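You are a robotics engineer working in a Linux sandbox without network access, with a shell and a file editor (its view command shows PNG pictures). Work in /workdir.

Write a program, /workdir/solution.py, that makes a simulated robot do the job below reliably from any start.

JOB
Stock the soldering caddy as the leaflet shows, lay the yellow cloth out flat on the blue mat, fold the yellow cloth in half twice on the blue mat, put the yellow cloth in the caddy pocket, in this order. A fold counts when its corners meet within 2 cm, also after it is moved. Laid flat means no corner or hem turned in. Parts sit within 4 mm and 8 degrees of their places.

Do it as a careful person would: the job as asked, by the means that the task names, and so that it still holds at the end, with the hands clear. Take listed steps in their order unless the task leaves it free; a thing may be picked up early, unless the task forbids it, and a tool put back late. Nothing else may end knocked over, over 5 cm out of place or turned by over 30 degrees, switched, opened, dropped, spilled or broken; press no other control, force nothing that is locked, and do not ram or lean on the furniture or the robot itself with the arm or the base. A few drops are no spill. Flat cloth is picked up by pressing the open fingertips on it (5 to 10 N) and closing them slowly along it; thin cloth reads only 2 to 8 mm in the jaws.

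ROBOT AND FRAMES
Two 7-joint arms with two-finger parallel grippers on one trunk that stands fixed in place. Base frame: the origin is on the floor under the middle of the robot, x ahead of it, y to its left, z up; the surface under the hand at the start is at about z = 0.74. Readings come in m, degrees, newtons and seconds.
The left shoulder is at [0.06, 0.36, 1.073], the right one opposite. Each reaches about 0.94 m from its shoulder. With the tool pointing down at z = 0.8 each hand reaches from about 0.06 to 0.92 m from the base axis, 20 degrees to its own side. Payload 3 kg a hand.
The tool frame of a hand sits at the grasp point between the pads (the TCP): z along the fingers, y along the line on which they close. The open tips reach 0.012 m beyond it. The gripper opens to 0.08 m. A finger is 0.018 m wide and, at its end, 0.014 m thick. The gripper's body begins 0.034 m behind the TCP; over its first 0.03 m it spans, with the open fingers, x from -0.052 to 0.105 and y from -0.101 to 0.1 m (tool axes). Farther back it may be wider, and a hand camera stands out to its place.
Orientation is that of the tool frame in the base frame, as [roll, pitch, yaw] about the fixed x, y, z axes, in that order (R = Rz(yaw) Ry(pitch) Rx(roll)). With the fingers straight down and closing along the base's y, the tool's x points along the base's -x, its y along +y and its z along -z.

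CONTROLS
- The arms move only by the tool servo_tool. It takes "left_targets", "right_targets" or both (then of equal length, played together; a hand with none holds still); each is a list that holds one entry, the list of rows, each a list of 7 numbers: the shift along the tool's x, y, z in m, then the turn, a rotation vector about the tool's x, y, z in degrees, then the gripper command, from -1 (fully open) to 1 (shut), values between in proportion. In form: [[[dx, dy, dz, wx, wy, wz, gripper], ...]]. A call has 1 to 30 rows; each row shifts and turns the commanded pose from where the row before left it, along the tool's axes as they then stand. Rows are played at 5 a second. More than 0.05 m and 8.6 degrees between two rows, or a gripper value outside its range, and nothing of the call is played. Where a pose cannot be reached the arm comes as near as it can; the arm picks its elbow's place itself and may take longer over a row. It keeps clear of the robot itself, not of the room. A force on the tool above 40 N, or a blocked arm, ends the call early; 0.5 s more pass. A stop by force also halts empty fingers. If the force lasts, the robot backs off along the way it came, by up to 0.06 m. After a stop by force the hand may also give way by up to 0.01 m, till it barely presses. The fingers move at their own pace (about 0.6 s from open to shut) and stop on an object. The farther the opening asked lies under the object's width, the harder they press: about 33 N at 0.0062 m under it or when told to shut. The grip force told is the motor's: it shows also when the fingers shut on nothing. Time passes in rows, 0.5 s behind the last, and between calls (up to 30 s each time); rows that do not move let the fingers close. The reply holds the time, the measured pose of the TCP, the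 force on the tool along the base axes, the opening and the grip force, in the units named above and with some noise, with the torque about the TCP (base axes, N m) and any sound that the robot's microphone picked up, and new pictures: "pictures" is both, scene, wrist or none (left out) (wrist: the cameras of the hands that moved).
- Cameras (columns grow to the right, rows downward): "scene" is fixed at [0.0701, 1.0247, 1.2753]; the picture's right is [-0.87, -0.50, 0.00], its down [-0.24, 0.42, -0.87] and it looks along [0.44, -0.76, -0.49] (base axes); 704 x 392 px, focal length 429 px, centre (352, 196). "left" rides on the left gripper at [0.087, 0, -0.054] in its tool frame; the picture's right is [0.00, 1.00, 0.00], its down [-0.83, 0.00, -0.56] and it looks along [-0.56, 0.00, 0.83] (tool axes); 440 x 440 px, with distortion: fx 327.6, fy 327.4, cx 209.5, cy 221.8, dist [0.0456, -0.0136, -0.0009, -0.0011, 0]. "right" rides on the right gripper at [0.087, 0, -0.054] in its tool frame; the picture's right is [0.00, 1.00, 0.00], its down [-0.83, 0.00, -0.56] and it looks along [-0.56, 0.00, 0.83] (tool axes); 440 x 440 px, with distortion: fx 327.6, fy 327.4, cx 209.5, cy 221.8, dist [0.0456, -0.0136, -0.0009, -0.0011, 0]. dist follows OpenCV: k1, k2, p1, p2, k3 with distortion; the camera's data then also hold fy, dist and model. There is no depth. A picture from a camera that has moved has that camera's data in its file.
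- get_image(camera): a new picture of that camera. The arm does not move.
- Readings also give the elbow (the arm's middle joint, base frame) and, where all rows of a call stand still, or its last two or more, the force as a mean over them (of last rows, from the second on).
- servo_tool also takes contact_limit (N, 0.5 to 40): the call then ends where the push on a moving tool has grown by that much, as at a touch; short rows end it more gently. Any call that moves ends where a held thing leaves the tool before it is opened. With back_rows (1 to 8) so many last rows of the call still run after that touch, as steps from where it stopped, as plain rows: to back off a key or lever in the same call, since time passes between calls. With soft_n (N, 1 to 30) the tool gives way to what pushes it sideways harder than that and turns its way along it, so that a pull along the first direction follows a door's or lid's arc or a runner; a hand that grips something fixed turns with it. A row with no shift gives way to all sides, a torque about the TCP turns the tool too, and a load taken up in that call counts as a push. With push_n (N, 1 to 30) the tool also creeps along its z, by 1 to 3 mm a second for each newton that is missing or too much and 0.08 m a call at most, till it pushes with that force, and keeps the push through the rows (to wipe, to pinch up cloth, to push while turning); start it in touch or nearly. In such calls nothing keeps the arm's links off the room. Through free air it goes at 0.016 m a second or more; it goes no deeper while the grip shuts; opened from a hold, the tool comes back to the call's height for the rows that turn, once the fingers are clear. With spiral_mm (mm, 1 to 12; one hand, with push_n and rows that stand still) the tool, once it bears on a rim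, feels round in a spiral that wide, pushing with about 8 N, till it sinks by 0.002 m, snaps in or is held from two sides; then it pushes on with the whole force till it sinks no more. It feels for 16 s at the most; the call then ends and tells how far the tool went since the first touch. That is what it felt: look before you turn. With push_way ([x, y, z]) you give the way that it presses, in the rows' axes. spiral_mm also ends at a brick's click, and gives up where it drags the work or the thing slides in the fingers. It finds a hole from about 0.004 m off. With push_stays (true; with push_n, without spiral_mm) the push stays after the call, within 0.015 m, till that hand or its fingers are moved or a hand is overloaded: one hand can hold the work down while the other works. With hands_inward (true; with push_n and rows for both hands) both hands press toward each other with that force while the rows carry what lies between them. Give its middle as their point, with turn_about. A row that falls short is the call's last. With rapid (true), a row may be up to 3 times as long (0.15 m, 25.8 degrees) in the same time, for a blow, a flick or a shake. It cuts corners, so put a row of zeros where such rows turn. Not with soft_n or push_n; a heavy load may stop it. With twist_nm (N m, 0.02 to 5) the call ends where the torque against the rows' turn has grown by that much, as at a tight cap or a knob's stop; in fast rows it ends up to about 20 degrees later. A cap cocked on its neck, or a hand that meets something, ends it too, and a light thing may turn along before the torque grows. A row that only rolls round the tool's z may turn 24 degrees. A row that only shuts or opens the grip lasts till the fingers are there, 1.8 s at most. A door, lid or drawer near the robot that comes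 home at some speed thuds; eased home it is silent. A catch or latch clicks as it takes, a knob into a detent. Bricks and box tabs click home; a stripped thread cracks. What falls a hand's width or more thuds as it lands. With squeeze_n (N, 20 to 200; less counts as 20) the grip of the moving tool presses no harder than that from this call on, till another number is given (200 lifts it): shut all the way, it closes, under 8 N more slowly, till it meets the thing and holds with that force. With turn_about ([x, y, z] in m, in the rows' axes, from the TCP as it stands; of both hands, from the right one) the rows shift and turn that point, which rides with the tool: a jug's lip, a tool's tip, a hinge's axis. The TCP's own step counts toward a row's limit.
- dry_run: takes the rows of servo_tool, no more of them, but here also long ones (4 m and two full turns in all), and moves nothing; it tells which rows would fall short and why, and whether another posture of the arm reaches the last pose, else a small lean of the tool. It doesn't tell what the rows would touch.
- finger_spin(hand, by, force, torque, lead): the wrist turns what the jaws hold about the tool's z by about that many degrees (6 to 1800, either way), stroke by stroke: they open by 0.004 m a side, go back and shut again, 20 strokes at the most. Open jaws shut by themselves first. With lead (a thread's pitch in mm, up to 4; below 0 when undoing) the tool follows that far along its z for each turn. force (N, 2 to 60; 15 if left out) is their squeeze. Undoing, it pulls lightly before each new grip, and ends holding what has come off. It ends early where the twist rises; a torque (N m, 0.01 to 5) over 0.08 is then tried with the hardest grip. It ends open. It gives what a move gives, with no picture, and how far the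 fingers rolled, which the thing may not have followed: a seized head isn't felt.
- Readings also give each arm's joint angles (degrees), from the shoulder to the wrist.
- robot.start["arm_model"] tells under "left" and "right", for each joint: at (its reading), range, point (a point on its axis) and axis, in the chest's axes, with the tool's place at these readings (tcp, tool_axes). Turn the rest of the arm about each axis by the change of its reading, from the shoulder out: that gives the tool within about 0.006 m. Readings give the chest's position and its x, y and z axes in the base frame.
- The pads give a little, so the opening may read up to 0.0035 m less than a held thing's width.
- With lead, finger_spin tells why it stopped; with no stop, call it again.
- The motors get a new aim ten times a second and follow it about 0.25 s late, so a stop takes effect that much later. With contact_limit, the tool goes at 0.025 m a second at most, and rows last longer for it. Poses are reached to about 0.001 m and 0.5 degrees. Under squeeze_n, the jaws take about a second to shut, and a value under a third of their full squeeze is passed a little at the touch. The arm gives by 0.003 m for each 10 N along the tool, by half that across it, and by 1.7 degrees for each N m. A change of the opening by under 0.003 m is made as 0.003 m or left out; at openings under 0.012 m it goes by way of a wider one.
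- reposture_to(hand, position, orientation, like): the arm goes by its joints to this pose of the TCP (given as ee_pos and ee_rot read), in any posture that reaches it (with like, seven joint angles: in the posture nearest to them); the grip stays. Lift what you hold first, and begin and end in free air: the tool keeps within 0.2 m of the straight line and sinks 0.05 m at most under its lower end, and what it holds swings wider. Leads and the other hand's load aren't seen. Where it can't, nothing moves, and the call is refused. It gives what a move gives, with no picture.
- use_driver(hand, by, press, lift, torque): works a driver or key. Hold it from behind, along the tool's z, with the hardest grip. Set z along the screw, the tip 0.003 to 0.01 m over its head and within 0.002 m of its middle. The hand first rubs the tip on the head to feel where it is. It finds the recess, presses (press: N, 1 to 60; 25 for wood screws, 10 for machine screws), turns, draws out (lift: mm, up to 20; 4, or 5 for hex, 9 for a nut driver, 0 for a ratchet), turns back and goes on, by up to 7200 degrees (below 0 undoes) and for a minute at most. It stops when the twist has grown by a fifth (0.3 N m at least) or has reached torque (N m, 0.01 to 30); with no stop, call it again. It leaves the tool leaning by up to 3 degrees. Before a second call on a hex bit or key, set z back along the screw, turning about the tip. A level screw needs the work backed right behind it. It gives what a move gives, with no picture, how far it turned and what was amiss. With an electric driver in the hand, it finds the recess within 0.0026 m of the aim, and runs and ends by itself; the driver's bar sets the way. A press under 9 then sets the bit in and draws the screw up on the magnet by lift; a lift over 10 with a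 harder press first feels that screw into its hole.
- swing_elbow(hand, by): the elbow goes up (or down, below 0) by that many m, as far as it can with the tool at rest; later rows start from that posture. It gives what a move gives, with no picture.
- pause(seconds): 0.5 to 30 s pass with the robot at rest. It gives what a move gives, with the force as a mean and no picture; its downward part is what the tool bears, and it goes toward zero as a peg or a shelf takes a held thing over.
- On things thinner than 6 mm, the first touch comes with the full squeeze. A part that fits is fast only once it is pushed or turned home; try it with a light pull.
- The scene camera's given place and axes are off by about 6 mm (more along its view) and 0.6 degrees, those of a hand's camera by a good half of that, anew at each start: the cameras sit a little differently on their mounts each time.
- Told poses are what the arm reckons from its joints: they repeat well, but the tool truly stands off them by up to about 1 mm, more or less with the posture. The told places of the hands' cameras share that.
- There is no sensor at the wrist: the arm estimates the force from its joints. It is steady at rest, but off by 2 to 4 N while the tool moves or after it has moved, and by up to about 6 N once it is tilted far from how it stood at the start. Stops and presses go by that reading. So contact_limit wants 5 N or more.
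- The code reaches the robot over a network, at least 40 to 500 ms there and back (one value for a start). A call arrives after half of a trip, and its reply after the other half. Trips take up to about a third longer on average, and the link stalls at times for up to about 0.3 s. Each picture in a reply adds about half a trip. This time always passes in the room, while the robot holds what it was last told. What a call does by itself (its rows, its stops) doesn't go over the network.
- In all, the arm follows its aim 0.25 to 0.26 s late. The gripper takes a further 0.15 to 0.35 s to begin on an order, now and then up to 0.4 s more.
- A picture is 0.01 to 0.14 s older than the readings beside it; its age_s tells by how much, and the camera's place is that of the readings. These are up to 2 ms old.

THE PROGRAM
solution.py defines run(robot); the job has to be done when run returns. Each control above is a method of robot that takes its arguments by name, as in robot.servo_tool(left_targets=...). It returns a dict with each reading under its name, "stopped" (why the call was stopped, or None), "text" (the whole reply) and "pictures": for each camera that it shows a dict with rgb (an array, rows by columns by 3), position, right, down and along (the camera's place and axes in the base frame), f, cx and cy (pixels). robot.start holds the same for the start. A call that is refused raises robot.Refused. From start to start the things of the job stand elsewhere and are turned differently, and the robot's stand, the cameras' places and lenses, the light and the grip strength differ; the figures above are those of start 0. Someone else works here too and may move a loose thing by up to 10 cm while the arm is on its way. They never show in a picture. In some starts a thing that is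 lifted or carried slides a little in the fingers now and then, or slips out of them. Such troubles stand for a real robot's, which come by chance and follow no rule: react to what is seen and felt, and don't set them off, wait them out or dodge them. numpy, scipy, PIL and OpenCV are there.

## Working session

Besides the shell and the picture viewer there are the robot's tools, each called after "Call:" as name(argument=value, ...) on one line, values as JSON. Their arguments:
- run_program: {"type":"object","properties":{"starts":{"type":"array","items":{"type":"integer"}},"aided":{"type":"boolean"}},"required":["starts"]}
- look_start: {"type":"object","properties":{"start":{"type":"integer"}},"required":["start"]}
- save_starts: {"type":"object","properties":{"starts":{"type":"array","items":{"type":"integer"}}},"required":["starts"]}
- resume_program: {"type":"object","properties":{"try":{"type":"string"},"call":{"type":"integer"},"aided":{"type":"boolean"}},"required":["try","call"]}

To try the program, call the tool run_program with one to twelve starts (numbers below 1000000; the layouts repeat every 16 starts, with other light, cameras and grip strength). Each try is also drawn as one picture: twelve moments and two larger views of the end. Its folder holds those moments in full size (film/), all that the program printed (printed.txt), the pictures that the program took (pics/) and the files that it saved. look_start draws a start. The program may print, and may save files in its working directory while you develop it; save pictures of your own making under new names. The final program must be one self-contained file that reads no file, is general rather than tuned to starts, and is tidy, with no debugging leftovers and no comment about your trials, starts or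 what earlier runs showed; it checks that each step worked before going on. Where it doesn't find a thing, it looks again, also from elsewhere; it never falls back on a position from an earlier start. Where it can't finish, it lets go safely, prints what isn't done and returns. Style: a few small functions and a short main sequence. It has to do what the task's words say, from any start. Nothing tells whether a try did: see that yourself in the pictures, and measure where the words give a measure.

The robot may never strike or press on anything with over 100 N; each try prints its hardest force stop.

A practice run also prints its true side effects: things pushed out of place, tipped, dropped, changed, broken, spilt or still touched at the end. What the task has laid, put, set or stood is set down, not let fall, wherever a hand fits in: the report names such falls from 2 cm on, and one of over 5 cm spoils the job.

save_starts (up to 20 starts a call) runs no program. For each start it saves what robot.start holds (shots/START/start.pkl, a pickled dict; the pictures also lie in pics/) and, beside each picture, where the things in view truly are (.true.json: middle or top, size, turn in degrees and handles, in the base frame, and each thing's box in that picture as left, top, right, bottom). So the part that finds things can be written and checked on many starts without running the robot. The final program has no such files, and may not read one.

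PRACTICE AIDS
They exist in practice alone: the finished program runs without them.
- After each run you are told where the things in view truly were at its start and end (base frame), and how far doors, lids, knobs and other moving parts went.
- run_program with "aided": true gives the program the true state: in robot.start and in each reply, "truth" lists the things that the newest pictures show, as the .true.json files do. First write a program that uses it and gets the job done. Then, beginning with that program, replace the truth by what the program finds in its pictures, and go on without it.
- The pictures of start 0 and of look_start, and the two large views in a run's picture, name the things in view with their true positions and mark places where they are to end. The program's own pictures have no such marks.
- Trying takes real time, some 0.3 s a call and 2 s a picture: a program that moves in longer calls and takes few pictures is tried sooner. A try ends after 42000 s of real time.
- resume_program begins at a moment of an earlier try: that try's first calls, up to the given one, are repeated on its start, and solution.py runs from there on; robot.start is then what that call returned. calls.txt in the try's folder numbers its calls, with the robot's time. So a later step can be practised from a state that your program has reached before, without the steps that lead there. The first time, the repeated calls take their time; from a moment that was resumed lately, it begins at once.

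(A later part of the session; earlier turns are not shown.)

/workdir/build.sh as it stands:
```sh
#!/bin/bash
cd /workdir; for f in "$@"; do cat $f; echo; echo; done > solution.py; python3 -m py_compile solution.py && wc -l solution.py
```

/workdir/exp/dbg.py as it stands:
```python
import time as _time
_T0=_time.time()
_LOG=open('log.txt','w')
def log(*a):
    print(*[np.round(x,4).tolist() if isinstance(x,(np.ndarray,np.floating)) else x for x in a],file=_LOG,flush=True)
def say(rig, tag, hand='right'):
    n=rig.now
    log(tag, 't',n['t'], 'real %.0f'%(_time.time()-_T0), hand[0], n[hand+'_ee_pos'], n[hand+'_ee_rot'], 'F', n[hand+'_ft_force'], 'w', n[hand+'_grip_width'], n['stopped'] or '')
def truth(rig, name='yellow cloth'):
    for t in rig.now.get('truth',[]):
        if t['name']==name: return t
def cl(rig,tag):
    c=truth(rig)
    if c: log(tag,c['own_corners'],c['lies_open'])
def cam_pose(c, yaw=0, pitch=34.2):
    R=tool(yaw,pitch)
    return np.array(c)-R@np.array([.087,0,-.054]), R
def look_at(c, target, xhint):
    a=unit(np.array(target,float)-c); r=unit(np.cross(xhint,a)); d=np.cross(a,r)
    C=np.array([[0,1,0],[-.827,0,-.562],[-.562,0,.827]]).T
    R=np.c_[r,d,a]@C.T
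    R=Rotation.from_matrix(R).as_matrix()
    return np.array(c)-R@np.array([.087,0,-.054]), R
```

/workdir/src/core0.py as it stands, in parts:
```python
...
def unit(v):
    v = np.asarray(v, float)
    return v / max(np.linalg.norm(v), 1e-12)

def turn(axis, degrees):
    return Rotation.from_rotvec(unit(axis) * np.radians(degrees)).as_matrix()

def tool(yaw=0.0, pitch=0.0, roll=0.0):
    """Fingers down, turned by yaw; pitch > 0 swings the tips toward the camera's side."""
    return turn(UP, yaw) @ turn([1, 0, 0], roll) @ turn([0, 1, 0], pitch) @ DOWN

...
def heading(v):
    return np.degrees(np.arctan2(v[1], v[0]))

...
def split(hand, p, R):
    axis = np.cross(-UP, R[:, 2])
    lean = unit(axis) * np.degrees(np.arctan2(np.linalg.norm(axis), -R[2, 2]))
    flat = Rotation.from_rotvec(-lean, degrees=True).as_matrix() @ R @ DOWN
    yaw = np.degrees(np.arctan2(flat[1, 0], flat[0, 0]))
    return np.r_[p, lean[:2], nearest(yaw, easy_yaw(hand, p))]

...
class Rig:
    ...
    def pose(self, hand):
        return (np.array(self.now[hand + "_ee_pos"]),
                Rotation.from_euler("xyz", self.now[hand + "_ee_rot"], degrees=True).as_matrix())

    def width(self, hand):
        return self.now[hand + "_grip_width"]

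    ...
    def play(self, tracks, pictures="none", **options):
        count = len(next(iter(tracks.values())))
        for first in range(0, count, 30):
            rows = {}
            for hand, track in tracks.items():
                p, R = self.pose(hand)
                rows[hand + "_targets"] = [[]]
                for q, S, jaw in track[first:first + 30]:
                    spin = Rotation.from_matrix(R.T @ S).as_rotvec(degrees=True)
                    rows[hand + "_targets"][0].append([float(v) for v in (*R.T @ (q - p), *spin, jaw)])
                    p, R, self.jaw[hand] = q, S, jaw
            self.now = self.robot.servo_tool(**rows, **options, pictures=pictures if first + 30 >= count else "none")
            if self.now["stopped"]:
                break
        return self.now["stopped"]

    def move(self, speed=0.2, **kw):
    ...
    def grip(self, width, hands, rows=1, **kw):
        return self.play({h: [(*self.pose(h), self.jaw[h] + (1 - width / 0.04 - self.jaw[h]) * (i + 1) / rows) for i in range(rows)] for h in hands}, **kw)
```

```bash
cd /workdir
cat > seq.py <<'EOF'
#!/usr/bin/env python3
# overhead (camera higher than 1.15) pictures of each start of a run, one row per start
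import sys,glob,cv2,numpy as np,json,os
rows=[];S=int(sys.argv[2]) if len(sys.argv)>2 else 230
for run in sorted(glob.glob('runs/'+sys.argv[1]+'*'),key=lambda r:int(r.split('start')[1])):
    ims=[]
    for f in sorted(glob.glob(run+'/pics/*right.png'),key=lambda f:int(os.path.basename(f).split('_')[0]))[1:]:
        j=json.load(open(f[:-3]+'json'))
        if j['position'][2]>1.15 and j['along'][2]<-.95:
            im=cv2.resize(cv2.imread(f)[::-1,::-1][40:400,40:400],(S,S),interpolation=cv2.INTER_AREA)
            cv2.putText(im,run.split('start')[1]+':'+os.path.basename(f)[:3],(3,S-5),0,.4,(0,255,255),1); ims.append(im)
    rows.append(ims)
n=min(max(map(len,rows)),int(sys.argv[3]) if len(sys.argv)>3 else 9)
cv2.imwrite('v/m.png',np.vstack([np.hstack((r+[np.zeros((S,S,3),np.uint8)]*n)[:n]) for r in rows]))
EOF
chmod +x seq.py; ./seq.py 006 250
for s in 0 2 8 12; do echo == $s; sed -E 's/\[-?1[78][0-9.]*, [^]]*\] F/F/; s/real [0-9]+//' runs/006_start$s/log.txt | grep -v ^state | cut -c1-190; done
```

```text
== 0
area 0.3013 []
SWEEP [0.6304, -0.2421] 104.2318
shut t 15.1  r [0.6159, -0.2482, 0.7566] F [-4.5, -0.7, 7.8] w 0.0 
area 0.3028 []
SWEEP [0.4702, -0.2258] 106.3661
shut t 29.8  r [0.4742, -0.2412, 0.7546] F [-0.5, 0.1, 0.7] w 0.0022 stopped in row 11 (right hand): the force on the tool passed its limit at 51 N (the readings are from after the stop); th
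swept t 36.1  r [0.798, -0.4097, 0.7618] F [-2.6, 0.2, 1.3] w 0.0022 
area 0.532 []
SWEEP [0.4923, -0.2313] 97.1567
shut t 47.6  r [0.5033, -0.2412, 0.7548] F [-0.6, 0.1, 7.6] w 0.0 
area 0.5304 []
SWEEP [0.492, -0.2312] 94.9643
shut t 60.4  r [0.504, -0.2407, 0.7549] F [0.1, -1.7, 8.4] w 0.0 
area 0.5228 []
SWEEP [0.4909, -0.2327] 94.4666
shut t 75.0  r [0.503, -0.2417, 0.7549] F [0.2, -0.7, 4.6] w 0.0019 
swept t 81.4  r [0.7975, -0.4097, 0.7596] F [-1.6, 0.2, 0.9] w 0.0019 
area 0.4066 [(np.float64(4.6), np.float64(0.317), 115, 80)]
end t 86.4  r [0.7002, -0.2933, 1.1017] F [-1.5, 2.3, 2.1] w 0.0799 
== 2
area 0.2814 []
SWEEP [0.6675, -0.0625] 116.7338
shut t 14.5  r [0.6542, -0.0582, 0.7577] F [1.6, -0.1, 7.8] w 0.0081 
swept t 15.8  r [0.6523, -0.0604, 0.8444] F [-0.2, 0.3, 0.2] w 0.0 stopped in row 3 (right hand): the held thing left the tool; the commanded pose is now the measured one
area 0.2861 []
SWEEP [0.4563, -0.0543] 113.2458
shut t 32.2  r [0.4692, -0.0556, 0.7565] F [1.4, -2.4, 7.7] w 0.0077 
swept t 33.5  r [0.469, -0.0575, 0.8645] F [0.3, 0.4, 0.8] w 0.0 stopped in row 4 (right hand): the held thing left the tool; the commanded pose is now the measured one
area 0.3035 []
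SWEEP [0.5018, -0.0014] 99.9775
shut t 45.4  r [0.5039, -0.015, 0.7541] F [1.4, -0.7, 3.6] w 0.0025 
swept t 51.8  r [0.7498, -0.2603, 0.7581] F [-0.3, 0.8, 0.6] w 0.0025 
area 0.6693 [(np.float64(2.6), np.float64(0.271), 103, 91), (np.float64(3.9), np.float64(0.276), 91, 127), (np.float64(6.6), np.float64(0.274), 127, 123)]
SPREAD [0.5092, -0.0093] [0.4964, -0.2444]
shut t 66.8  l [0.5119, -0.0091, 0.7535] F [1.0, 0.9, 8.2] w 0.0026 
shut t 66.8  r [0.4984, -0.2448, 0.7542] F [3.2, -0.2, 5.0] w 0.0023 
spread t 73.4  r [0.4508, -0.2825, 0.7578] F [0.7, -0.2, 1.0] w 0.0023 
spread t 73.4  l [0.4022, -0.0514, 0.7579] F [0.2, 0.7, 2.1] w 0.0025 
area 0.9062 [(np.float64(1.7), np.float64(0.278), 93, 88), (np.float64(1.8), np.float64(0.279), 99, 93), (np.float64(4.3), np.float64(0.26), 88, 131)]
SPREAD [0.3938, -0.0505] [0.4447, -0.2876]
shut t 87.3  l [0.3959, -0.0522, 0.7541] F [-1.2, 0.7, -0.1] w 0.0079 stopped in row 10 (left hand): the held thing left the tool; the commanded pose is now the measured one
shut t 87.3  r [0.4457, -0.2864, 0.7545] F [1.6, -0.4, 1.9] w 0.0042 stopped in row 10 (left hand): the held thing left the tool; the commanded pose is now the measured one
spread t 94.8  r [0.454, -0.2851, 0.7621] F [3.0, 1.7, 3.8] w 0.0026 
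spread t 94.8  l [0.4029, -0.0483, 0.7602] F [-1.1, 1.6, 1.2] w 0.0027 
area 0.8889 [(np.float64(1.5), np.float64(0.274), 88, 87), (np.float64(1.7), np.float64(0.281), 99, 88), (np.float64(4.6), np.float64(0.258), 87, 135)]
end t 100.7  r [0.6412, -0.1292, 1.1276] F [-0.4, -0.2, 1.1] w 0.0796 
== 8
area 0.2361 []
SWEEP [0.5828, -0.15] 94.9764
shut t 12.2  r [0.5697, -0.1514, 0.765] F [-3.0, -1.4, 5.6] w 0.0 
area 0.2352 []
SWEEP [0.394, -0.1431] 98.4524
shut t 27.4  r [0.4033, -0.1518, 0.7539] F [0.3, 0.3, 1.8] w 0.0194 stopped in row 8 (right hand): the force on the tool passed its limit at 64 N (the readings are from after the stop); the 
swept t 34.5  r [0.6502, -0.3596, 0.7617] F [-0.9, -0.6, 0.3] w 0.0 
area 0.2518 []
SWEEP [0.3874, -0.1479] 109.3848
shut t 49.2  r [0.3987, -0.1511, 0.7552] F [0.4, -0.7, 0.8] w 0.0024 stopped in row 11 (right hand): the force on the tool passed its limit at 60 N (the readings are from after the stop); th
swept t 56.3  r [0.6489, -0.359, 0.7614] F [-1.0, 0.5, 0.5] w 0.0024 
area 0.6148 [(np.float64(4.4), np.float64(0.266), 116, 112), (np.float64(4.9), np.float64(0.261), 107, 129), (np.float64(4.9), np.float64(0.288), 107, 116)]
SPREAD [0.5257, -0.1484] [0.647, -0.3435]
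shut t 75.3  l [0.5245, -0.1503, 0.7554] F [-2.6, -2.8, 8.1] w 0.0077 
shut t 75.3  r [0.6456, -0.3444, 0.7536] F [-6.0, -3.2, 10.5] w 0.0024 
spread t 82.3  r [0.3526, -0.3786, 0.7565] F [0.3, 1.3, 0.8] w 0.0024 
spread t 82.3  l [0.3061, -0.1531, 0.7567] F [4.9, 1.1, 6.1] w 0.0034 
area 0.6704 [(np.float64(1.7), np.float64(0.275), 81, 81), (np.float64(3.7), np.float64(0.256), 98, 102)]
SPREAD [0.2933, -0.158] [0.3418, -0.3919]
shut t 104.7  l [0.2959, -0.1582, 0.7543] F [0.9, -0.3, 7.7] w 0.0074 
shut t 104.7  r [0.3449, -0.3908, 0.7552] F [4.9, -0.5, 9.7] w 0.0019 
spread t 113.6  r [0.3533, -0.3838, 0.7599] F [0.6, -1.1, 0.8] w 0.0019 
spread t 113.6  l [0.3033, -0.1504, 0.7606] F [0.3, 0.0, 1.7] w 0.0074 
area 0.7049 [(np.float64(1.5), np.float64(0.28), 71, 86), (np.float64(3.1), np.float64(0.283), 97, 101)]
end t 122.3  r [0.5405, -0.2281, 1.1262] F [-1.0, 1.2, 0.1] w 0.0799 
== 12
area 0.2817 []
SWEEP [0.5148, -0.224] 104.436
shut t 16.0  r [0.5003, -0.2223, 0.7562] F [-2.6, -1.4, 8.2] w 0.007 
swept t 22.7  r [0.6996, -0.4099, 0.7622] F [-1.8, 3.3, 4.8] w 0.0031 
area 0.3845 [(np.float64(2.4), np.float64(0.309), 55, 99), (np.float64(6.0), np.float64(0.25), 125, 98)]
SPREAD [0.443, -0.3277] [0.6906, -0.4435]
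shut t 44.1  l [0.4445, -0.328, 0.752] F [0.6, 1.6, 8.8] w 0.0023 
shut t 44.1  r [0.6898, -0.443, 0.7569] F [0.8, 0.7, 6.7] w 0.0081 
spread t 50.8  r [0.406, -0.4511, 0.7601] F [2.7, -1.2, 3.8] w 0.0039 
spread t 50.8  l [0.3488, -0.1827, 0.7569] F [0.2, -1.4, -0.3] w 0.0023 
area 0.5073 [(np.float64(2.8), np.float64(0.325), 49, 70), (np.float64(3.6), np.float64(0.276), 102, 49)]
SPREAD [0.3295, -0.2004] [0.3885, -0.4836]
shut t 65.3  l [0.3308, -0.2005, 0.7536] F [-1.4, 0.7, 7.8] w 0.0023 
shut t 65.3  r [0.3895, -0.4824, 0.7543] F [-0.8, -2.9, 4.5] w 0.0031 
spread t 72.8  r [0.4079, -0.4593, 0.7606] F [0.7, -0.6, 1.9] w 0.0029 
spread t 72.8  l [0.3482, -0.1752, 0.7591] F [0.5, 1.9, 1.7] w 0.0023 
area 0.5422 [(np.float64(2.2), np.float64(0.32), 62, 71), (np.float64(2.6), np.float64(0.291), 102, 62)]
SPREAD [0.3269, -0.1829] [0.3986, -0.4575]
shut t 89.7  l [0.3253, -0.1818, 0.7538] F [-2.2, 1.3, 6.2] w 0.0021 
shut t 89.7  r [0.4013, -0.4579, 0.7556] F [2.2, 0.6, 8.6] w 0.0018 
spread t 97.4  r [0.4069, -0.4556, 0.7601] F [0.4, -2.1, 1.8] w 0.0018 
spread t 97.4  l [0.3478, -0.1775, 0.7605] F [-2.4, 0.6, -1.2] w 0.0021 
area 0.5555 [(np.float64(1.7), np.float64(0.308), 71, 59), (np.float64(2.0), np.float64(0.293), 101, 71)]
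SPREAD [0.3394, -0.1805] [0.3945, -0.4466]
shut t 112.9  l [0.3402, -0.1804, 0.7535] F [-0.8, 2.0, 7.4] w 0.0021 
shut t 112.9  r [0.3944, -0.4464, 0.7552] F [3.1, 0.3, 8.0] w 0.0018 
spread t 120.4  r [0.4067, -0.4506, 0.7598] F [-0.4, -1.7, 1.6] w 0.0018 
spread t 120.4  l [0.3493, -0.1836, 0.7599] F [-0.5, 1.8, 0.5] w 0.0021 
area 0.6087 [(np.float64(1.9), np.float64(0.293), 101, 72), (np.float64(2.8), np.float64(0.286), 72, 116)]
end t 128.1  r [0.5926, -0.2799, 1.1256] F [-1.7, -2.2, 1.7] w 0.0798 
```

View /workdir/v/m.png

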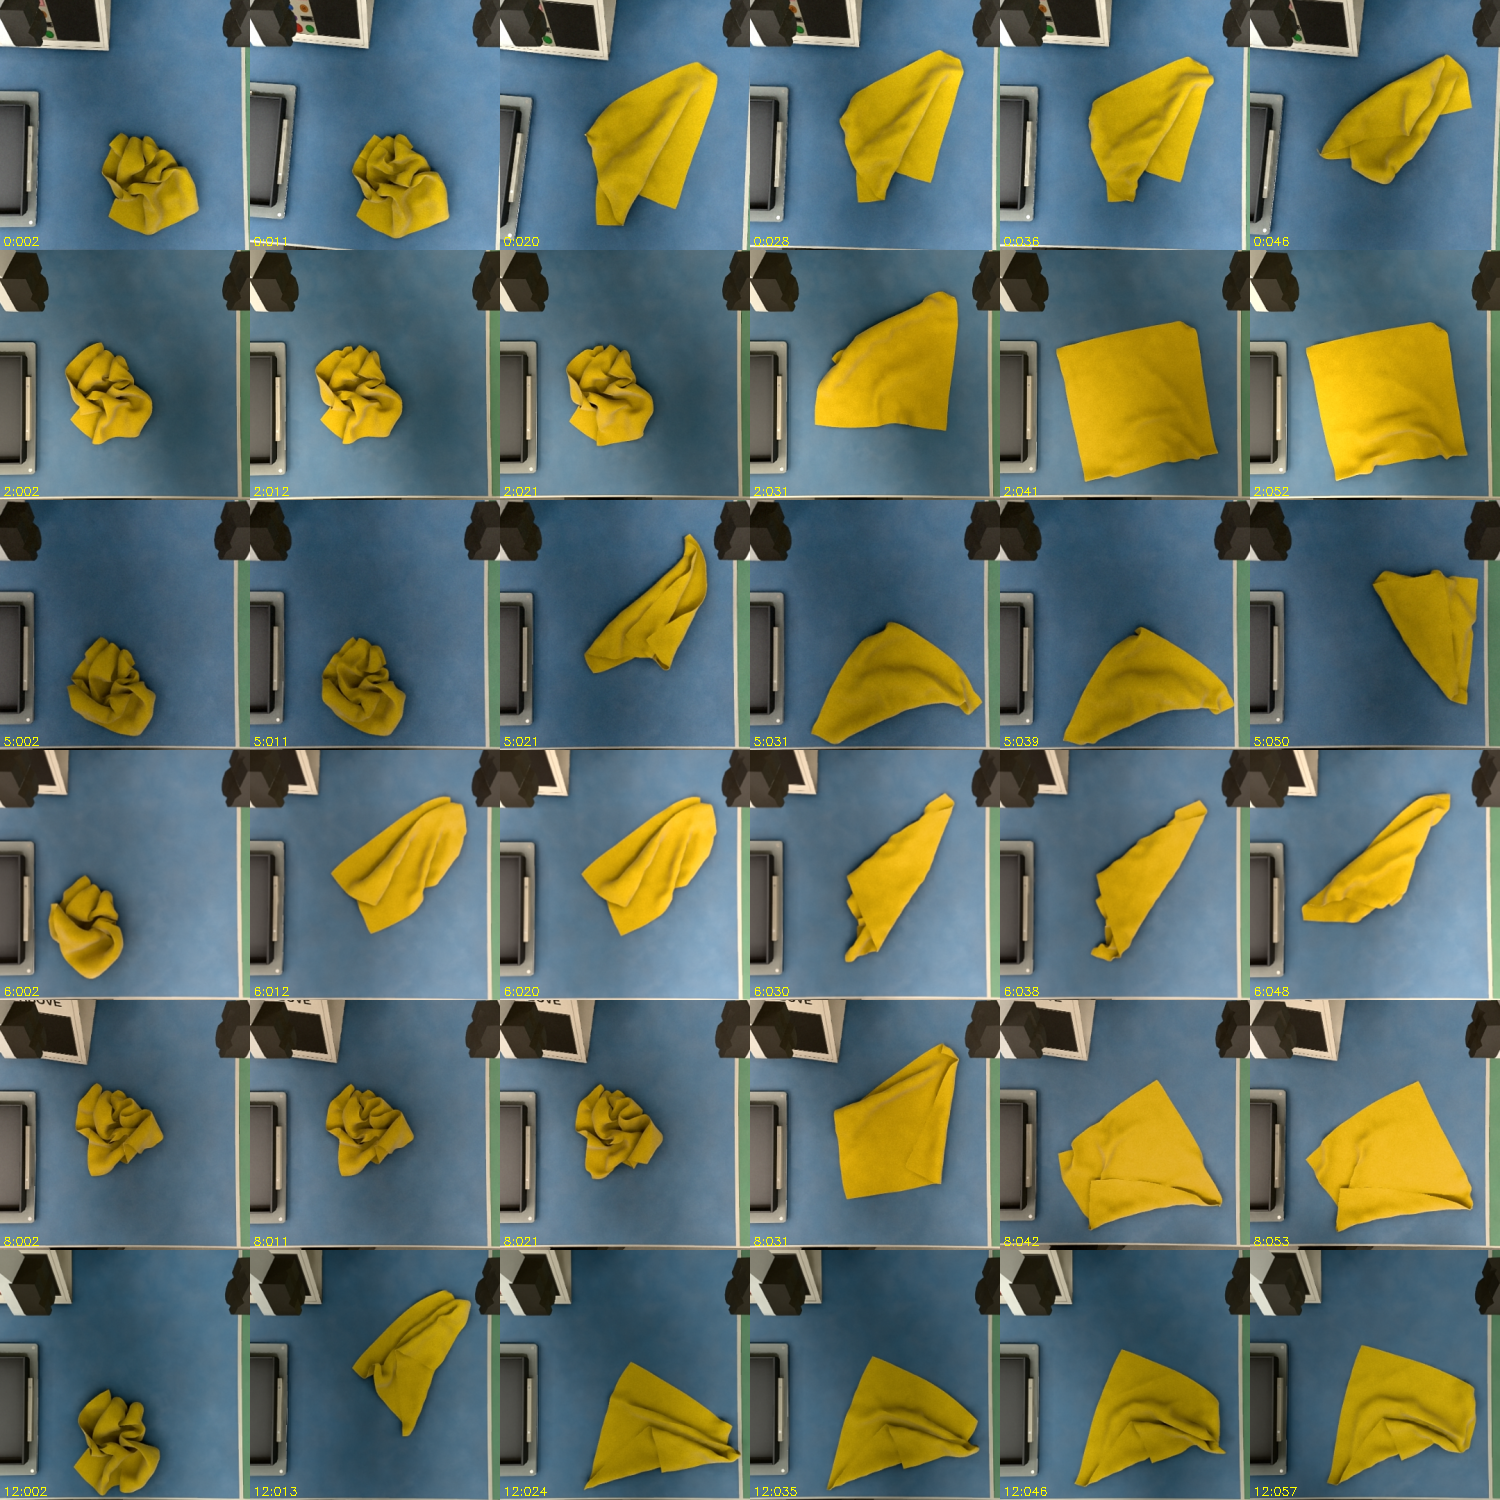

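```bash
cd /workdir; cat runs/006_start8/calls.txt | tr '\n' ';' | cut -c1-1200; echo; grep -h "limit" runs/006_start{5,6}/log.txt | cut -c1-420; python3 -c "
import cv2,glob,numpy as np,json
ims=[]
for s in (0,2,6,8):
    for f in sorted(glob.glob(f'runs/006_start{s}/pics/*right.png'))[1:]:
        j=json.load(open(f[:-3]+'json'))
        if j['position'][2]<.83:
            im=cv2.imread(f)[::-1,::-1][:300,80:380].copy(); cv2.putText(im,f'{s}:'+f.split('/')[-1][:3],(3,295),0,.5,(0,0,255),1); ims.append(im)
ims=(ims+[ims[0]*0]*20)[:20]
cv2.imwrite('v/m.png',np.vstack([np.hstack(ims[i:i+5]) for i in range(0,20,5)]))"
```

```text
1 2.7 s servo_tool;2 3.2 s get_image;3 8.1 s servo_tool;4 12.2 s servo_tool;5 14.7 s servo_tool;6 16.2 s servo_tool;7 20.2 s servo_tool;8 20.7 s get_image;9 24.3 s servo_tool;10 27.4 s servo_tool;11 34.5 s servo_tool;12 36.1 s servo_tool;13 37.7 s servo_tool;14 40.6 s servo_tool;15 41.2 s get_image;16 45.1 s servo_tool;17 49.2 s servo_tool;18 56.3 s servo_tool;19 58.1 s servo_tool;20 59.8 s servo_tool;21 62.7 s servo_tool;22 63.3 s get_image;23 68.9 s servo_tool;24 75.3 s servo_tool;25 82.3 s servo_tool;26 85.2 s servo_tool;27 90.6 s servo_tool;28 94.9 s servo_tool;29 95.4 s get_image;30 100.3 s servo_tool;31 104.7 s servo_tool;32 112.3 s servo_tool;33 113.6 s servo_tool;34 115.8 s servo_tool;35 118.3 s servo_tool;36 122.3 s servo_tool;37 122.9 s get_image;

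shut t 89.7 real 513 l [0.3205, -0.1622, 0.7543] [-179.6, 0.4, 144.8] F [0.5, 2.2, 0.4] w 0.0135 stopped in row 9 (right hand): the force on the tool passed its limit at 48 N (the readings are from after the stop); the commanded pose is now the measured one
shut t 89.7 real 513 r [0.5233, -0.3018, 0.7531] [179.8, 0.0, -35.3] F [-4.6, 2.8, 16.0] w 0.0135 stopped in row 9 (right hand): the force on the tool passed its limit at 48 N (the readings are from after the stop); the commanded pose is now the measured one
shut t 33.2 real 165 r [0.4898, -0.3132, 0.7538] [179.9, 0.0, -113.0] F [-0.1, 0.6, 0.9] w 0.0 stopped in row 11 (right hand): the force on the tool passed its limit at 69 N (the readings are from after the stop); the commanded pose is now the measured one
```

View /workdir/v/m.png

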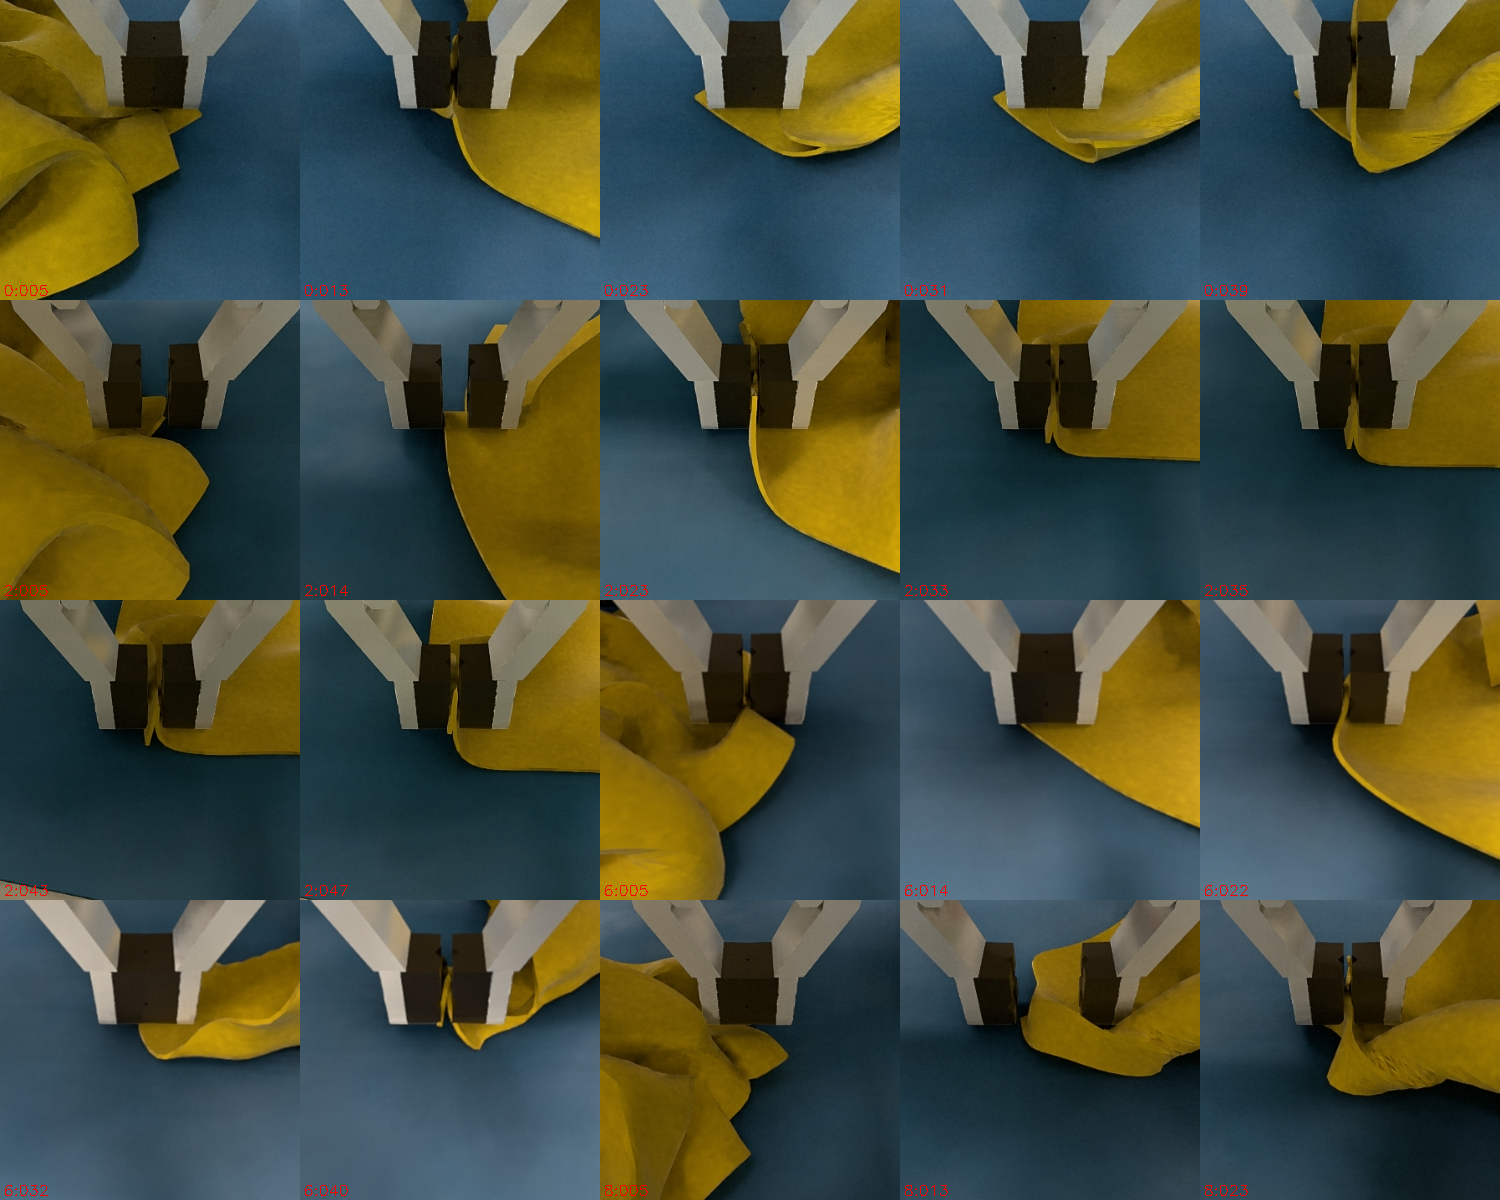

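```bash
cd /workdir
grep -n get_image runs/006_start2/calls.txt; grep state runs/006_start2/log.txt | tail -2
python3 - <<'EOF'
s=open('/workdir/src/core0.py').read()
s=s.replace('''            if self.now["stopped"]:
''','''            if self.now["stopped"]:
                log("  STOP", self.now["t"], self.now["stopped"][:110])
''')
open('/workdir/src/core0.py','w').write(s)
EOF
cat > exp/e5.py <<'EOF'
L=.28; MAT=.74
def at(xy,z): return np.array([xy[0],xy[1],MAT+z])
def run(robot):
    rig=Rig(robot)
    r=robot.get_image(camera='right'); rig.now=robot.pause(seconds=.5); rig.now['truth']=r['truth']
    for w,d,roll,F in [(.04,.03,0,6),(.05,.012,3,6),(.03,.024,0,6),(.06,.018,2.5,6),(.05,.036,0,6),(.04,.008,4,6),(.04,.024,0,6),(.04,.03,0,9)]:
        C=np.array(truth(rig)['own_corners'])[:,:2]; log('=====',w,d,roll,F); cl(rig,'state')
        G={}
        for h,(i,j,k) in (('left',(0,3,1)),('right',(2,1,3))):
            e=unit(C[j]-C[i]); n=unit(C[k]-C[i]); p=C[i]+e*.018+n*d
            R=turn([-n[1],n[0],0],-roll)@tool(heading(-e)+180)
            G[h]=(p,R,n)
        rig.move(speed=.24,**{h:[(at(p,.07),R,w),(at(p,.019),None)] for h,(p,R,n) in G.items()})
        j0=1-w/.04
        rig.play({h:[(*rig.pose(h),j) for j in np.r_[[j0]*4,np.linspace(j0,1,9)[1:]]] for h in G},push_n=F,pictures='wrist')
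        for h in G: say(rig,'shut',h)
        rig.move(speed=.1,**{h:(at(p+n*.03,.08),None) for h,(p,R,n) in G.items()},pictures='wrist')
        log('lifted',[rig.width(h) for h in G]); cl(rig,'up')
        rig.move(speed=.1,**{h:[(at(p-n*.0,.02),None)] for h,(p,R,n) in G.items()})
        rig.grip(.025,list(G))
        rig.move(**{h:[(at(p-n*.015,.024),None),(at(p-n*.02,.08),None)] for h,(p,R,n) in G.items()},pictures='wrist')
    cl(rig,'state')
EOF
./build.sh src/core0.py src/view0.py exp/dbg.py exp/e5.py
```

```text
2:2 2.8 s get_image
9:9 21.0 s get_image
16:16 39.1 s get_image
23:23 57.0 s get_image
30:30 79.8 s get_image
38:38 100.8 s get_image
state [[0.654, 0.032, 0.741], [0.387, -0.034, 0.741], [0.445, -0.299, 0.741], [0.694, -0.241, 0.756]] 0.94
state [[0.658, 0.032, 0.741], [0.386, -0.037, 0.741], [0.437, -0.297, 0.741], [0.691, -0.242, 0.755]] 0.92
183 solution.py
```

Call:
resume_program(try="runs/006_start2", call=30, aided=true)

```text
start 2: the program ran to its end; ended at 197 s after 50 calls; force stops 0; side effects: none; picture: runs/007_start2/film.png
truly, at the start (base frame, m): cleaner bottle middle [0.662, 0.561, 0.796], turned 57.0 degrees; flux bottle middle [0.697, 0.436, 0.78], turned -138.0 degrees; solder paste jar middle [0.571, 0.524, 0.772], turned -102.0 degrees; solder tube middle [0.462, 0.589, 0.779], turned 14.0 degrees; tip tinner pot middle [0.505, 0.536, 0.767], turned -90.0 degrees; solder mask bottle middle [0.591, 0.586, 0.776], turned 178.0 degrees; swab box middle [0.417, 0.637, 0.752], turned 169.0 degrees; braid box middle [0.359, 0.456, 0.749], turned 122.0 degrees; yellow cloth middle [0.565, -0.078, 0.758], its own corners [[0.669, -0.064, 0.745], [0.614, -0.122, 0.741], [0.529, -0.1, 0.741], [0.509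, 0.001, 0.741]], 29% lying open; blue mat top [0.745, 0.245, 0.74], turned 90.0 degrees; caddy pocket top [0.535, 0.191, 0.754], turned -90.0 degrees; soldering caddy middle [0.535, 0.254, 0.761], turned -90.0 degrees; caddy board middle [0.535, 0.32, 0.75], turned -90.0 degrees; caddy leaflet middle [0.862, 0.332, 0.873], turned -91.0 degrees
truly, at the end (base frame, m): cleaner bottle middle [0.662, 0.561, 0.796], turned 57.0 degrees; flux bottle middle [0.697, 0.436, 0.78], turned -138.0 degrees; solder paste jar middle [0.571, 0.524, 0.772], turned -102.0 degrees; solder tube middle [0.462, 0.589, 0.779], turned 14.0 degrees; tip tinner pot middle [0.505, 0.536, 0.767], turned -90.0 degrees; solder mask bottle middle [0.591, 0.586, 0.776], turned 178.0 degrees; swab box middle [0.417, 0.637, 0.752], turned 169.0 degrees; braid box middle [0.359, 0.456, 0.749], turned 122.0 degrees; yellow cloth middle [0.547, -0.132, 0.747], its own corners [[0.616, 0.021, 0.765], [0.449, -0.008, 0.741], [0.461, -0.291, 0.741], [0.644, -0.225, 0.756]], 62% lying open; blue mat top [0.745, 0.245, 0.74], turned 90.0 degrees; caddy pocket top [0.535, 0.191, 0.754], turned -90.0 degrees; soldering caddy middle [0.535, 0.254, 0.761], turned -90.0 degrees; caddy board middle [0.535, 0.32, 0.75], turned -90.0 degrees; brown carton left bottom flap middle [0.435, -0.62, 0.748], turned to 0.0 degrees (shut 90.0, open 0.0); brown carton front bottom flap middle [0.431, -0.655, 0.742], turned to 0.0 degrees (shut 90.0, open 0.0); caddy leaflet middle [0.862, 0.332, 0.873], turned -91.0 degrees
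truly, parts that move: brown carton left wall turns from 90 (shut) to 0 (open) degrees: 2 at the start, 2 to 2 on the way, 2 at the end; brown carton left bottom flap turns from 90 (shut) to 0 (open) degrees: 0 at the start, 0 to 0 on the way, 0 at the end; brown carton left top flap turns from 90 (shut) to 0 (open) degrees: 0 at the start, 0 to 0 on the way, 0 at the end; brown carton front bottom flap turns from 90 (shut) to 0 (open) degrees: 0 at the start, 0 to 0 on the way, 0 at the end
```

```bash
cd /workdir; ls runs | tail -1; sed -E 's/\[-?1[678][0-9.]*, [^]]*\] F/F/' runs/007*/log.txt | cut -c1-170; python3 -c "
import cv2,glob,numpy as np,json
fs=sorted(glob.glob('runs/007*/pics/*.png'),key=lambda f:int(f.split('/')[-1].split('_')[0]))
rows=[]
for h in ('left','right'):
  F=[f for f in fs if h in f and json.load(open(f[:-3]+'json'))['position'][2]<.9][-24:]
  for k in range(3):
    rows.append(np.hstack([cv2.resize(cv2.imread(f)[::-1,::-1][:300,80:380],(200,200),interpolation=cv2.INTER_AREA) for f in F[k::3]]))
cv2.imwrite('v/m.png',np.vstack(rows))"
```

```text
007_start2
===== 0.04 0.03 0 6
state [[0.654, 0.032, 0.741], [0.387, -0.034, 0.741], [0.445, -0.299, 0.741], [0.694, -0.241, 0.756]] 0.94
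shut t 90.1 real 483 l [0.6306, 0.0061, 0.7539] F [-0.2, 1.2, 6.9] w 0.0023 
shut t 90.1 real 483 r [0.4715, -0.274, 0.7614] F [0.6, 0.9, 1.2] w 0.0 
lifted [0.0023, 0.0]
up [[0.594, 0.021, 0.8], [0.388, -0.025, 0.742], [0.438, -0.299, 0.741], [0.687, -0.223, 0.756]] 0.83
===== 0.05 0.012 3 6
state [[0.64, 0.028, 0.741], [0.388, -0.025, 0.742], [0.434, -0.3, 0.742], [0.682, -0.225, 0.756]] 0.85
shut t 102.0 real 564 l [0.6302, 0.0067, 0.7536] F [-2.6, 2.0, 5.3] w 0.0031 
shut t 102.0 real 564 r [0.4431, -0.2779, 0.7538] F [0.3, -0.3, 7.4] w 0.0023 
lifted [0.0029, 0.0023]
up [[0.6, 0.022, 0.811], [0.397, -0.023, 0.741], [0.474, -0.288, 0.809], [0.676, -0.205, 0.756]] 0.73
===== 0.03 0.024 0 6
state [[0.656, 0.025, 0.741], [0.398, -0.022, 0.741], [0.431, -0.298, 0.741], [0.674, -0.206, 0.756]] 0.81
shut t 114.7 real 667 l [0.6344, 0.0023, 0.7545] F [-0.4, 0.7, 5.9] w 0.0079 
shut t 114.7 real 667 r [0.4514, -0.2718, 0.7542] F [1.2, 0.5, 4.0] w 0.0 
lifted [0.0017, 0.0]
up [[0.599, 0.026, 0.78], [0.398, -0.022, 0.741], [0.425, -0.3, 0.741], [0.674, -0.206, 0.756]] 0.78
===== 0.06 0.018 2.5 6
state [[0.632, 0.026, 0.741], [0.402, -0.019, 0.741], [0.423, -0.301, 0.741], [0.674, -0.206, 0.756]] 0.81
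shut t 132.2 real 781 l [0.6179, 0.0039, 0.7562] F [-0.5, 1.5, 5.9] w 0.0085 
shut t 132.2 real 781 r [0.4395, -0.2767, 0.7536] F [-2.6, 0.6, 22.9] w 0.0026 
lifted [0.0083, 0.0026]
up [[0.571, 0.017, 0.774], [0.413, -0.014, 0.741], [0.468, -0.288, 0.809], [0.672, -0.208, 0.756]] 0.69
===== 0.05 0.036 0 6
state [[0.596, 0.019, 0.743], [0.415, -0.013, 0.741], [0.426, -0.295, 0.741], [0.672, -0.208, 0.756]] 0.75
shut t 152.5 real 972 l [0.5666, -0.0052, 0.7539] F [-2.5, 1.4, 5.9] w 0.0 
shut t 152.5 real 972 r [0.4598, -0.2649, 0.756] F [-0.8, 0.2, 5.7] w 0.0065 
lifted [0.0, 0.0025]
up [[0.596, 0.015, 0.744], [0.42, -0.017, 0.742], [0.487, -0.292, 0.788], [0.66, -0.214, 0.756]] 0.67
===== 0.04 0.008 4 6
state [[0.597, 0.013, 0.744], [0.42, -0.017, 0.742], [0.472, -0.297, 0.741], [0.657, -0.217, 0.756]] 0.68
shut t 168.4 real 1147 l [0.5937, -0.0067, 0.758] F [-3.3, 2.0, 6.1] w 0.0032 
shut t 168.4 real 1147 r [0.4773, -0.2767, 0.7563] F [3.1, -1.0, 5.9] w 0.0027 
lifted [0.0018, 0.0027]
up [[0.598, 0.014, 0.741], [0.434, -0.013, 0.741], [0.493, -0.291, 0.749], [0.645, -0.224, 0.756]] 0.63
===== 0.04 0.024 0 6
state [[0.608, 0.015, 0.753], [0.436, -0.013, 0.741], [0.463, -0.294, 0.742], [0.644, -0.225, 0.756]] 0.65
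shut t 180.8 real 1293 l [0.5868, -0.0073, 0.7539] F [-1.3, 0.5, 5.5] w 0.002 
shut t 180.8 real 1293 r [0.4829, -0.2674, 0.7552] F [-0.5, -0.5, 6.2] w 0.0 
lifted [0.002, 0.0]
up [[0.58, 0.004, 0.741], [0.443, -0.009, 0.741], [0.462, -0.293, 0.741], [0.644, -0.225, 0.756]] 0.63
===== 0.04 0.03 0 9
state [[0.608, 0.023, 0.756], [0.443, -0.009, 0.741], [0.462, -0.292, 0.742], [0.644, -0.225, 0.756]] 0.63
  STOP 191.1 stopped in row 8 (left hand): the held thing left the tool; the commanded pose is now the measured one
shut t 191.1 real 1419 l [0.5816, -0.002, 0.754] F [-0.7, 0.8, 1.9] w 0.0182 stopped in row 8 (left hand): the held thing left the tool; the commanded pose is now the mea
shut t 191.1 real 1419 r [0.489, -0.2642, 0.7554] F [-0.2, 0.7, 3.6] w 0.0183 stopped in row 8 (left hand): the held thing left the tool; the commanded pose is now the me
lifted [0.0, 0.0]
up [[0.595, 0.022, 0.749], [0.449, -0.008, 0.741], [0.461, -0.291, 0.741], [0.644, -0.225, 0.756]] 0.62
state [[0.616, 0.021, 0.765], [0.449, -0.008, 0.741], [0.461, -0.291, 0.741], [0.644, -0.225, 0.756]] 0.62
```

View /workdir/v/m.png

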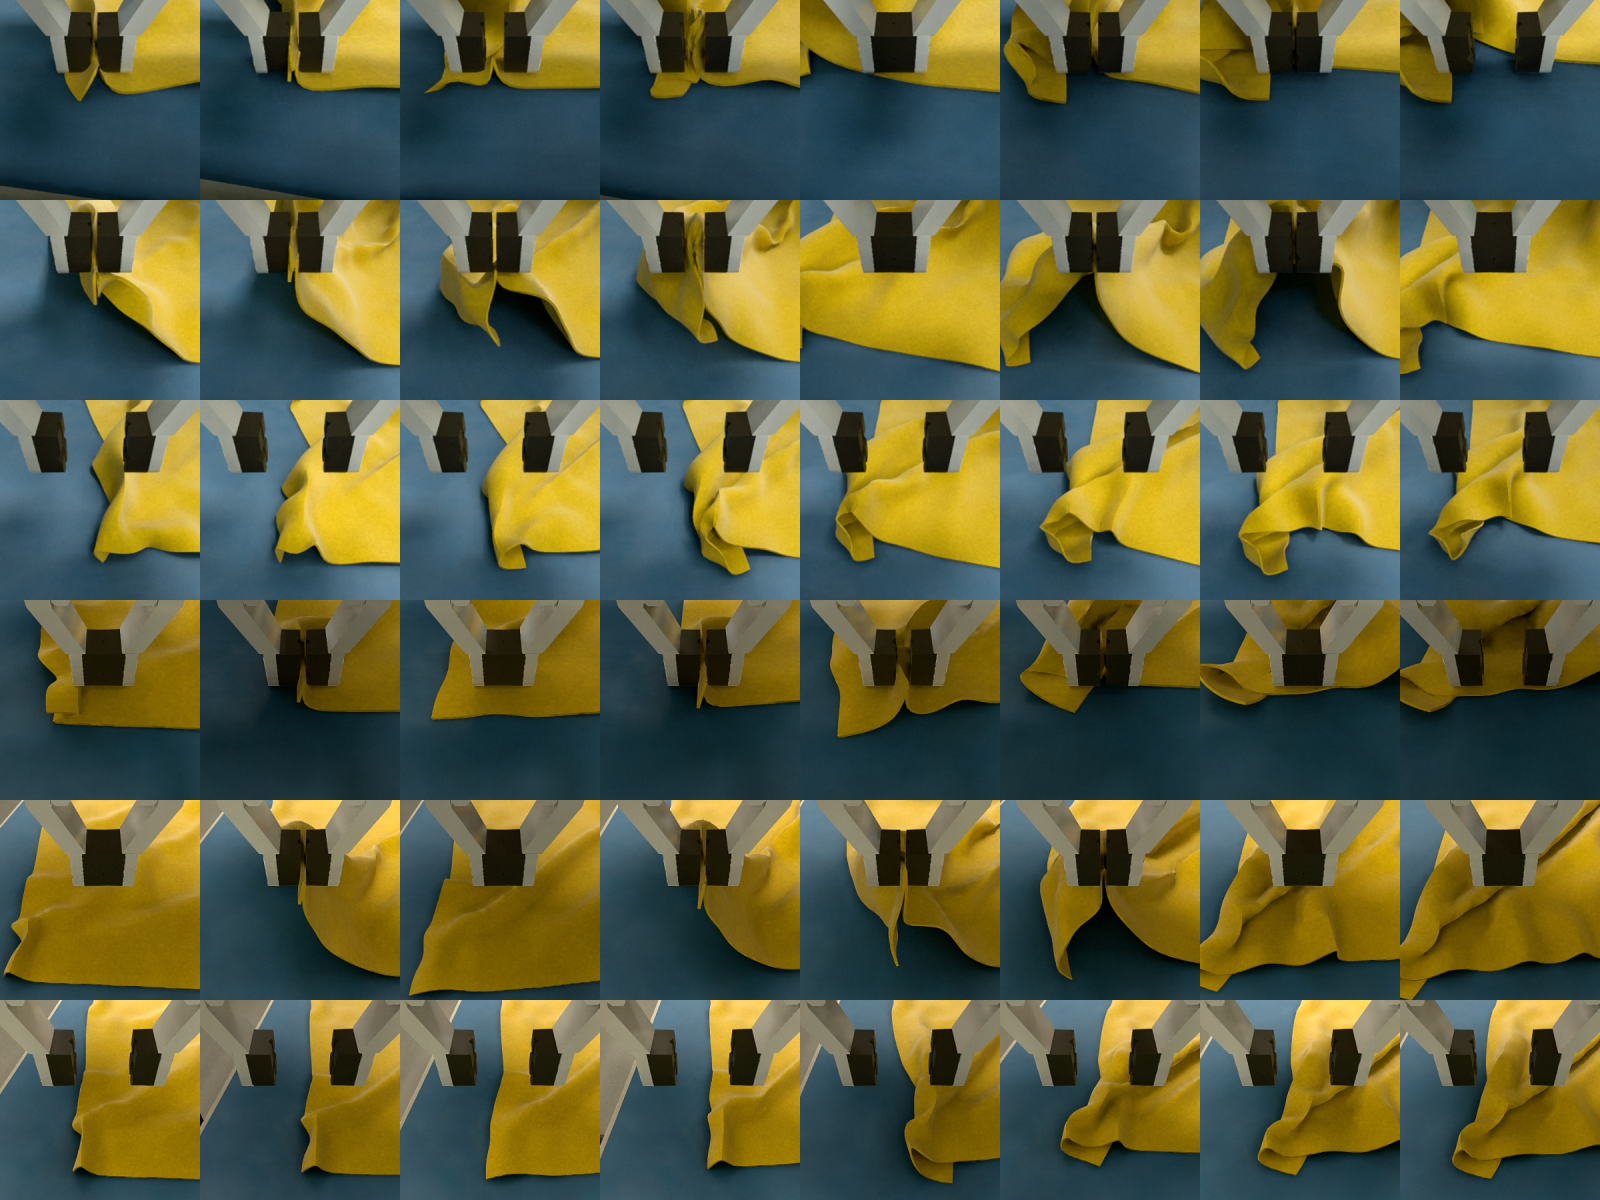

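```bash
cd /workdir
python3 -c "
import cv2,numpy as np
ims=[]
for n,(x,y) in (('031',(330,130)),('041',(310,160)),('052',(315,160))):
    im=cv2.imread(f'runs/006_start2/pics/{n}_right.png')[::-1,::-1]
    ims.append(cv2.resize(im[y-50:y+50,x-60:x+40],(400,400),interpolation=cv2.INTER_CUBIC))
for s,n,(x,y) in ((8,'031',(330,130)),(6,'030',(330,130)),(5,'021',(320,130))):
    im=cv2.imread(f'runs/006_start{s}/pics/{n}_right.png')[::-1,::-1]
    ims.append(cv2.resize(im[y-50:y+50,x-60:x+40],(400,400),interpolation=cv2.INTER_CUBIC))
cv2.imwrite('v/m.png',np.vstack([np.hstack(ims[:3]),np.hstack(ims[3:])]))"; grep -E "state|SW|SP" runs/006_start2/log.txt | tail -7
```

```text
state [[0.66, -0.067, 0.753], [0.616, -0.126, 0.741], [0.532, -0.103, 0.741], [0.503, 0.005, 0.741]] 0.32
SWEEP [0.5018, -0.0014] 99.9775
state [[0.601, -0.097, 0.741], [0.497, 0.014, 0.741], [0.484, -0.258, 0.741], [0.757, -0.26, 0.756]] 0.7
SPREAD [0.5092, -0.0093] [0.4964, -0.2444]
state [[0.654, 0.032, 0.741], [0.387, -0.034, 0.741], [0.445, -0.299, 0.741], [0.694, -0.241, 0.756]] 0.94
SPREAD [0.3938, -0.0505] [0.4447, -0.2876]
state [[0.658, 0.032, 0.741], [0.386, -0.037, 0.741], [0.437, -0.297, 0.741], [0.691, -0.242, 0.755]] 0.92
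```

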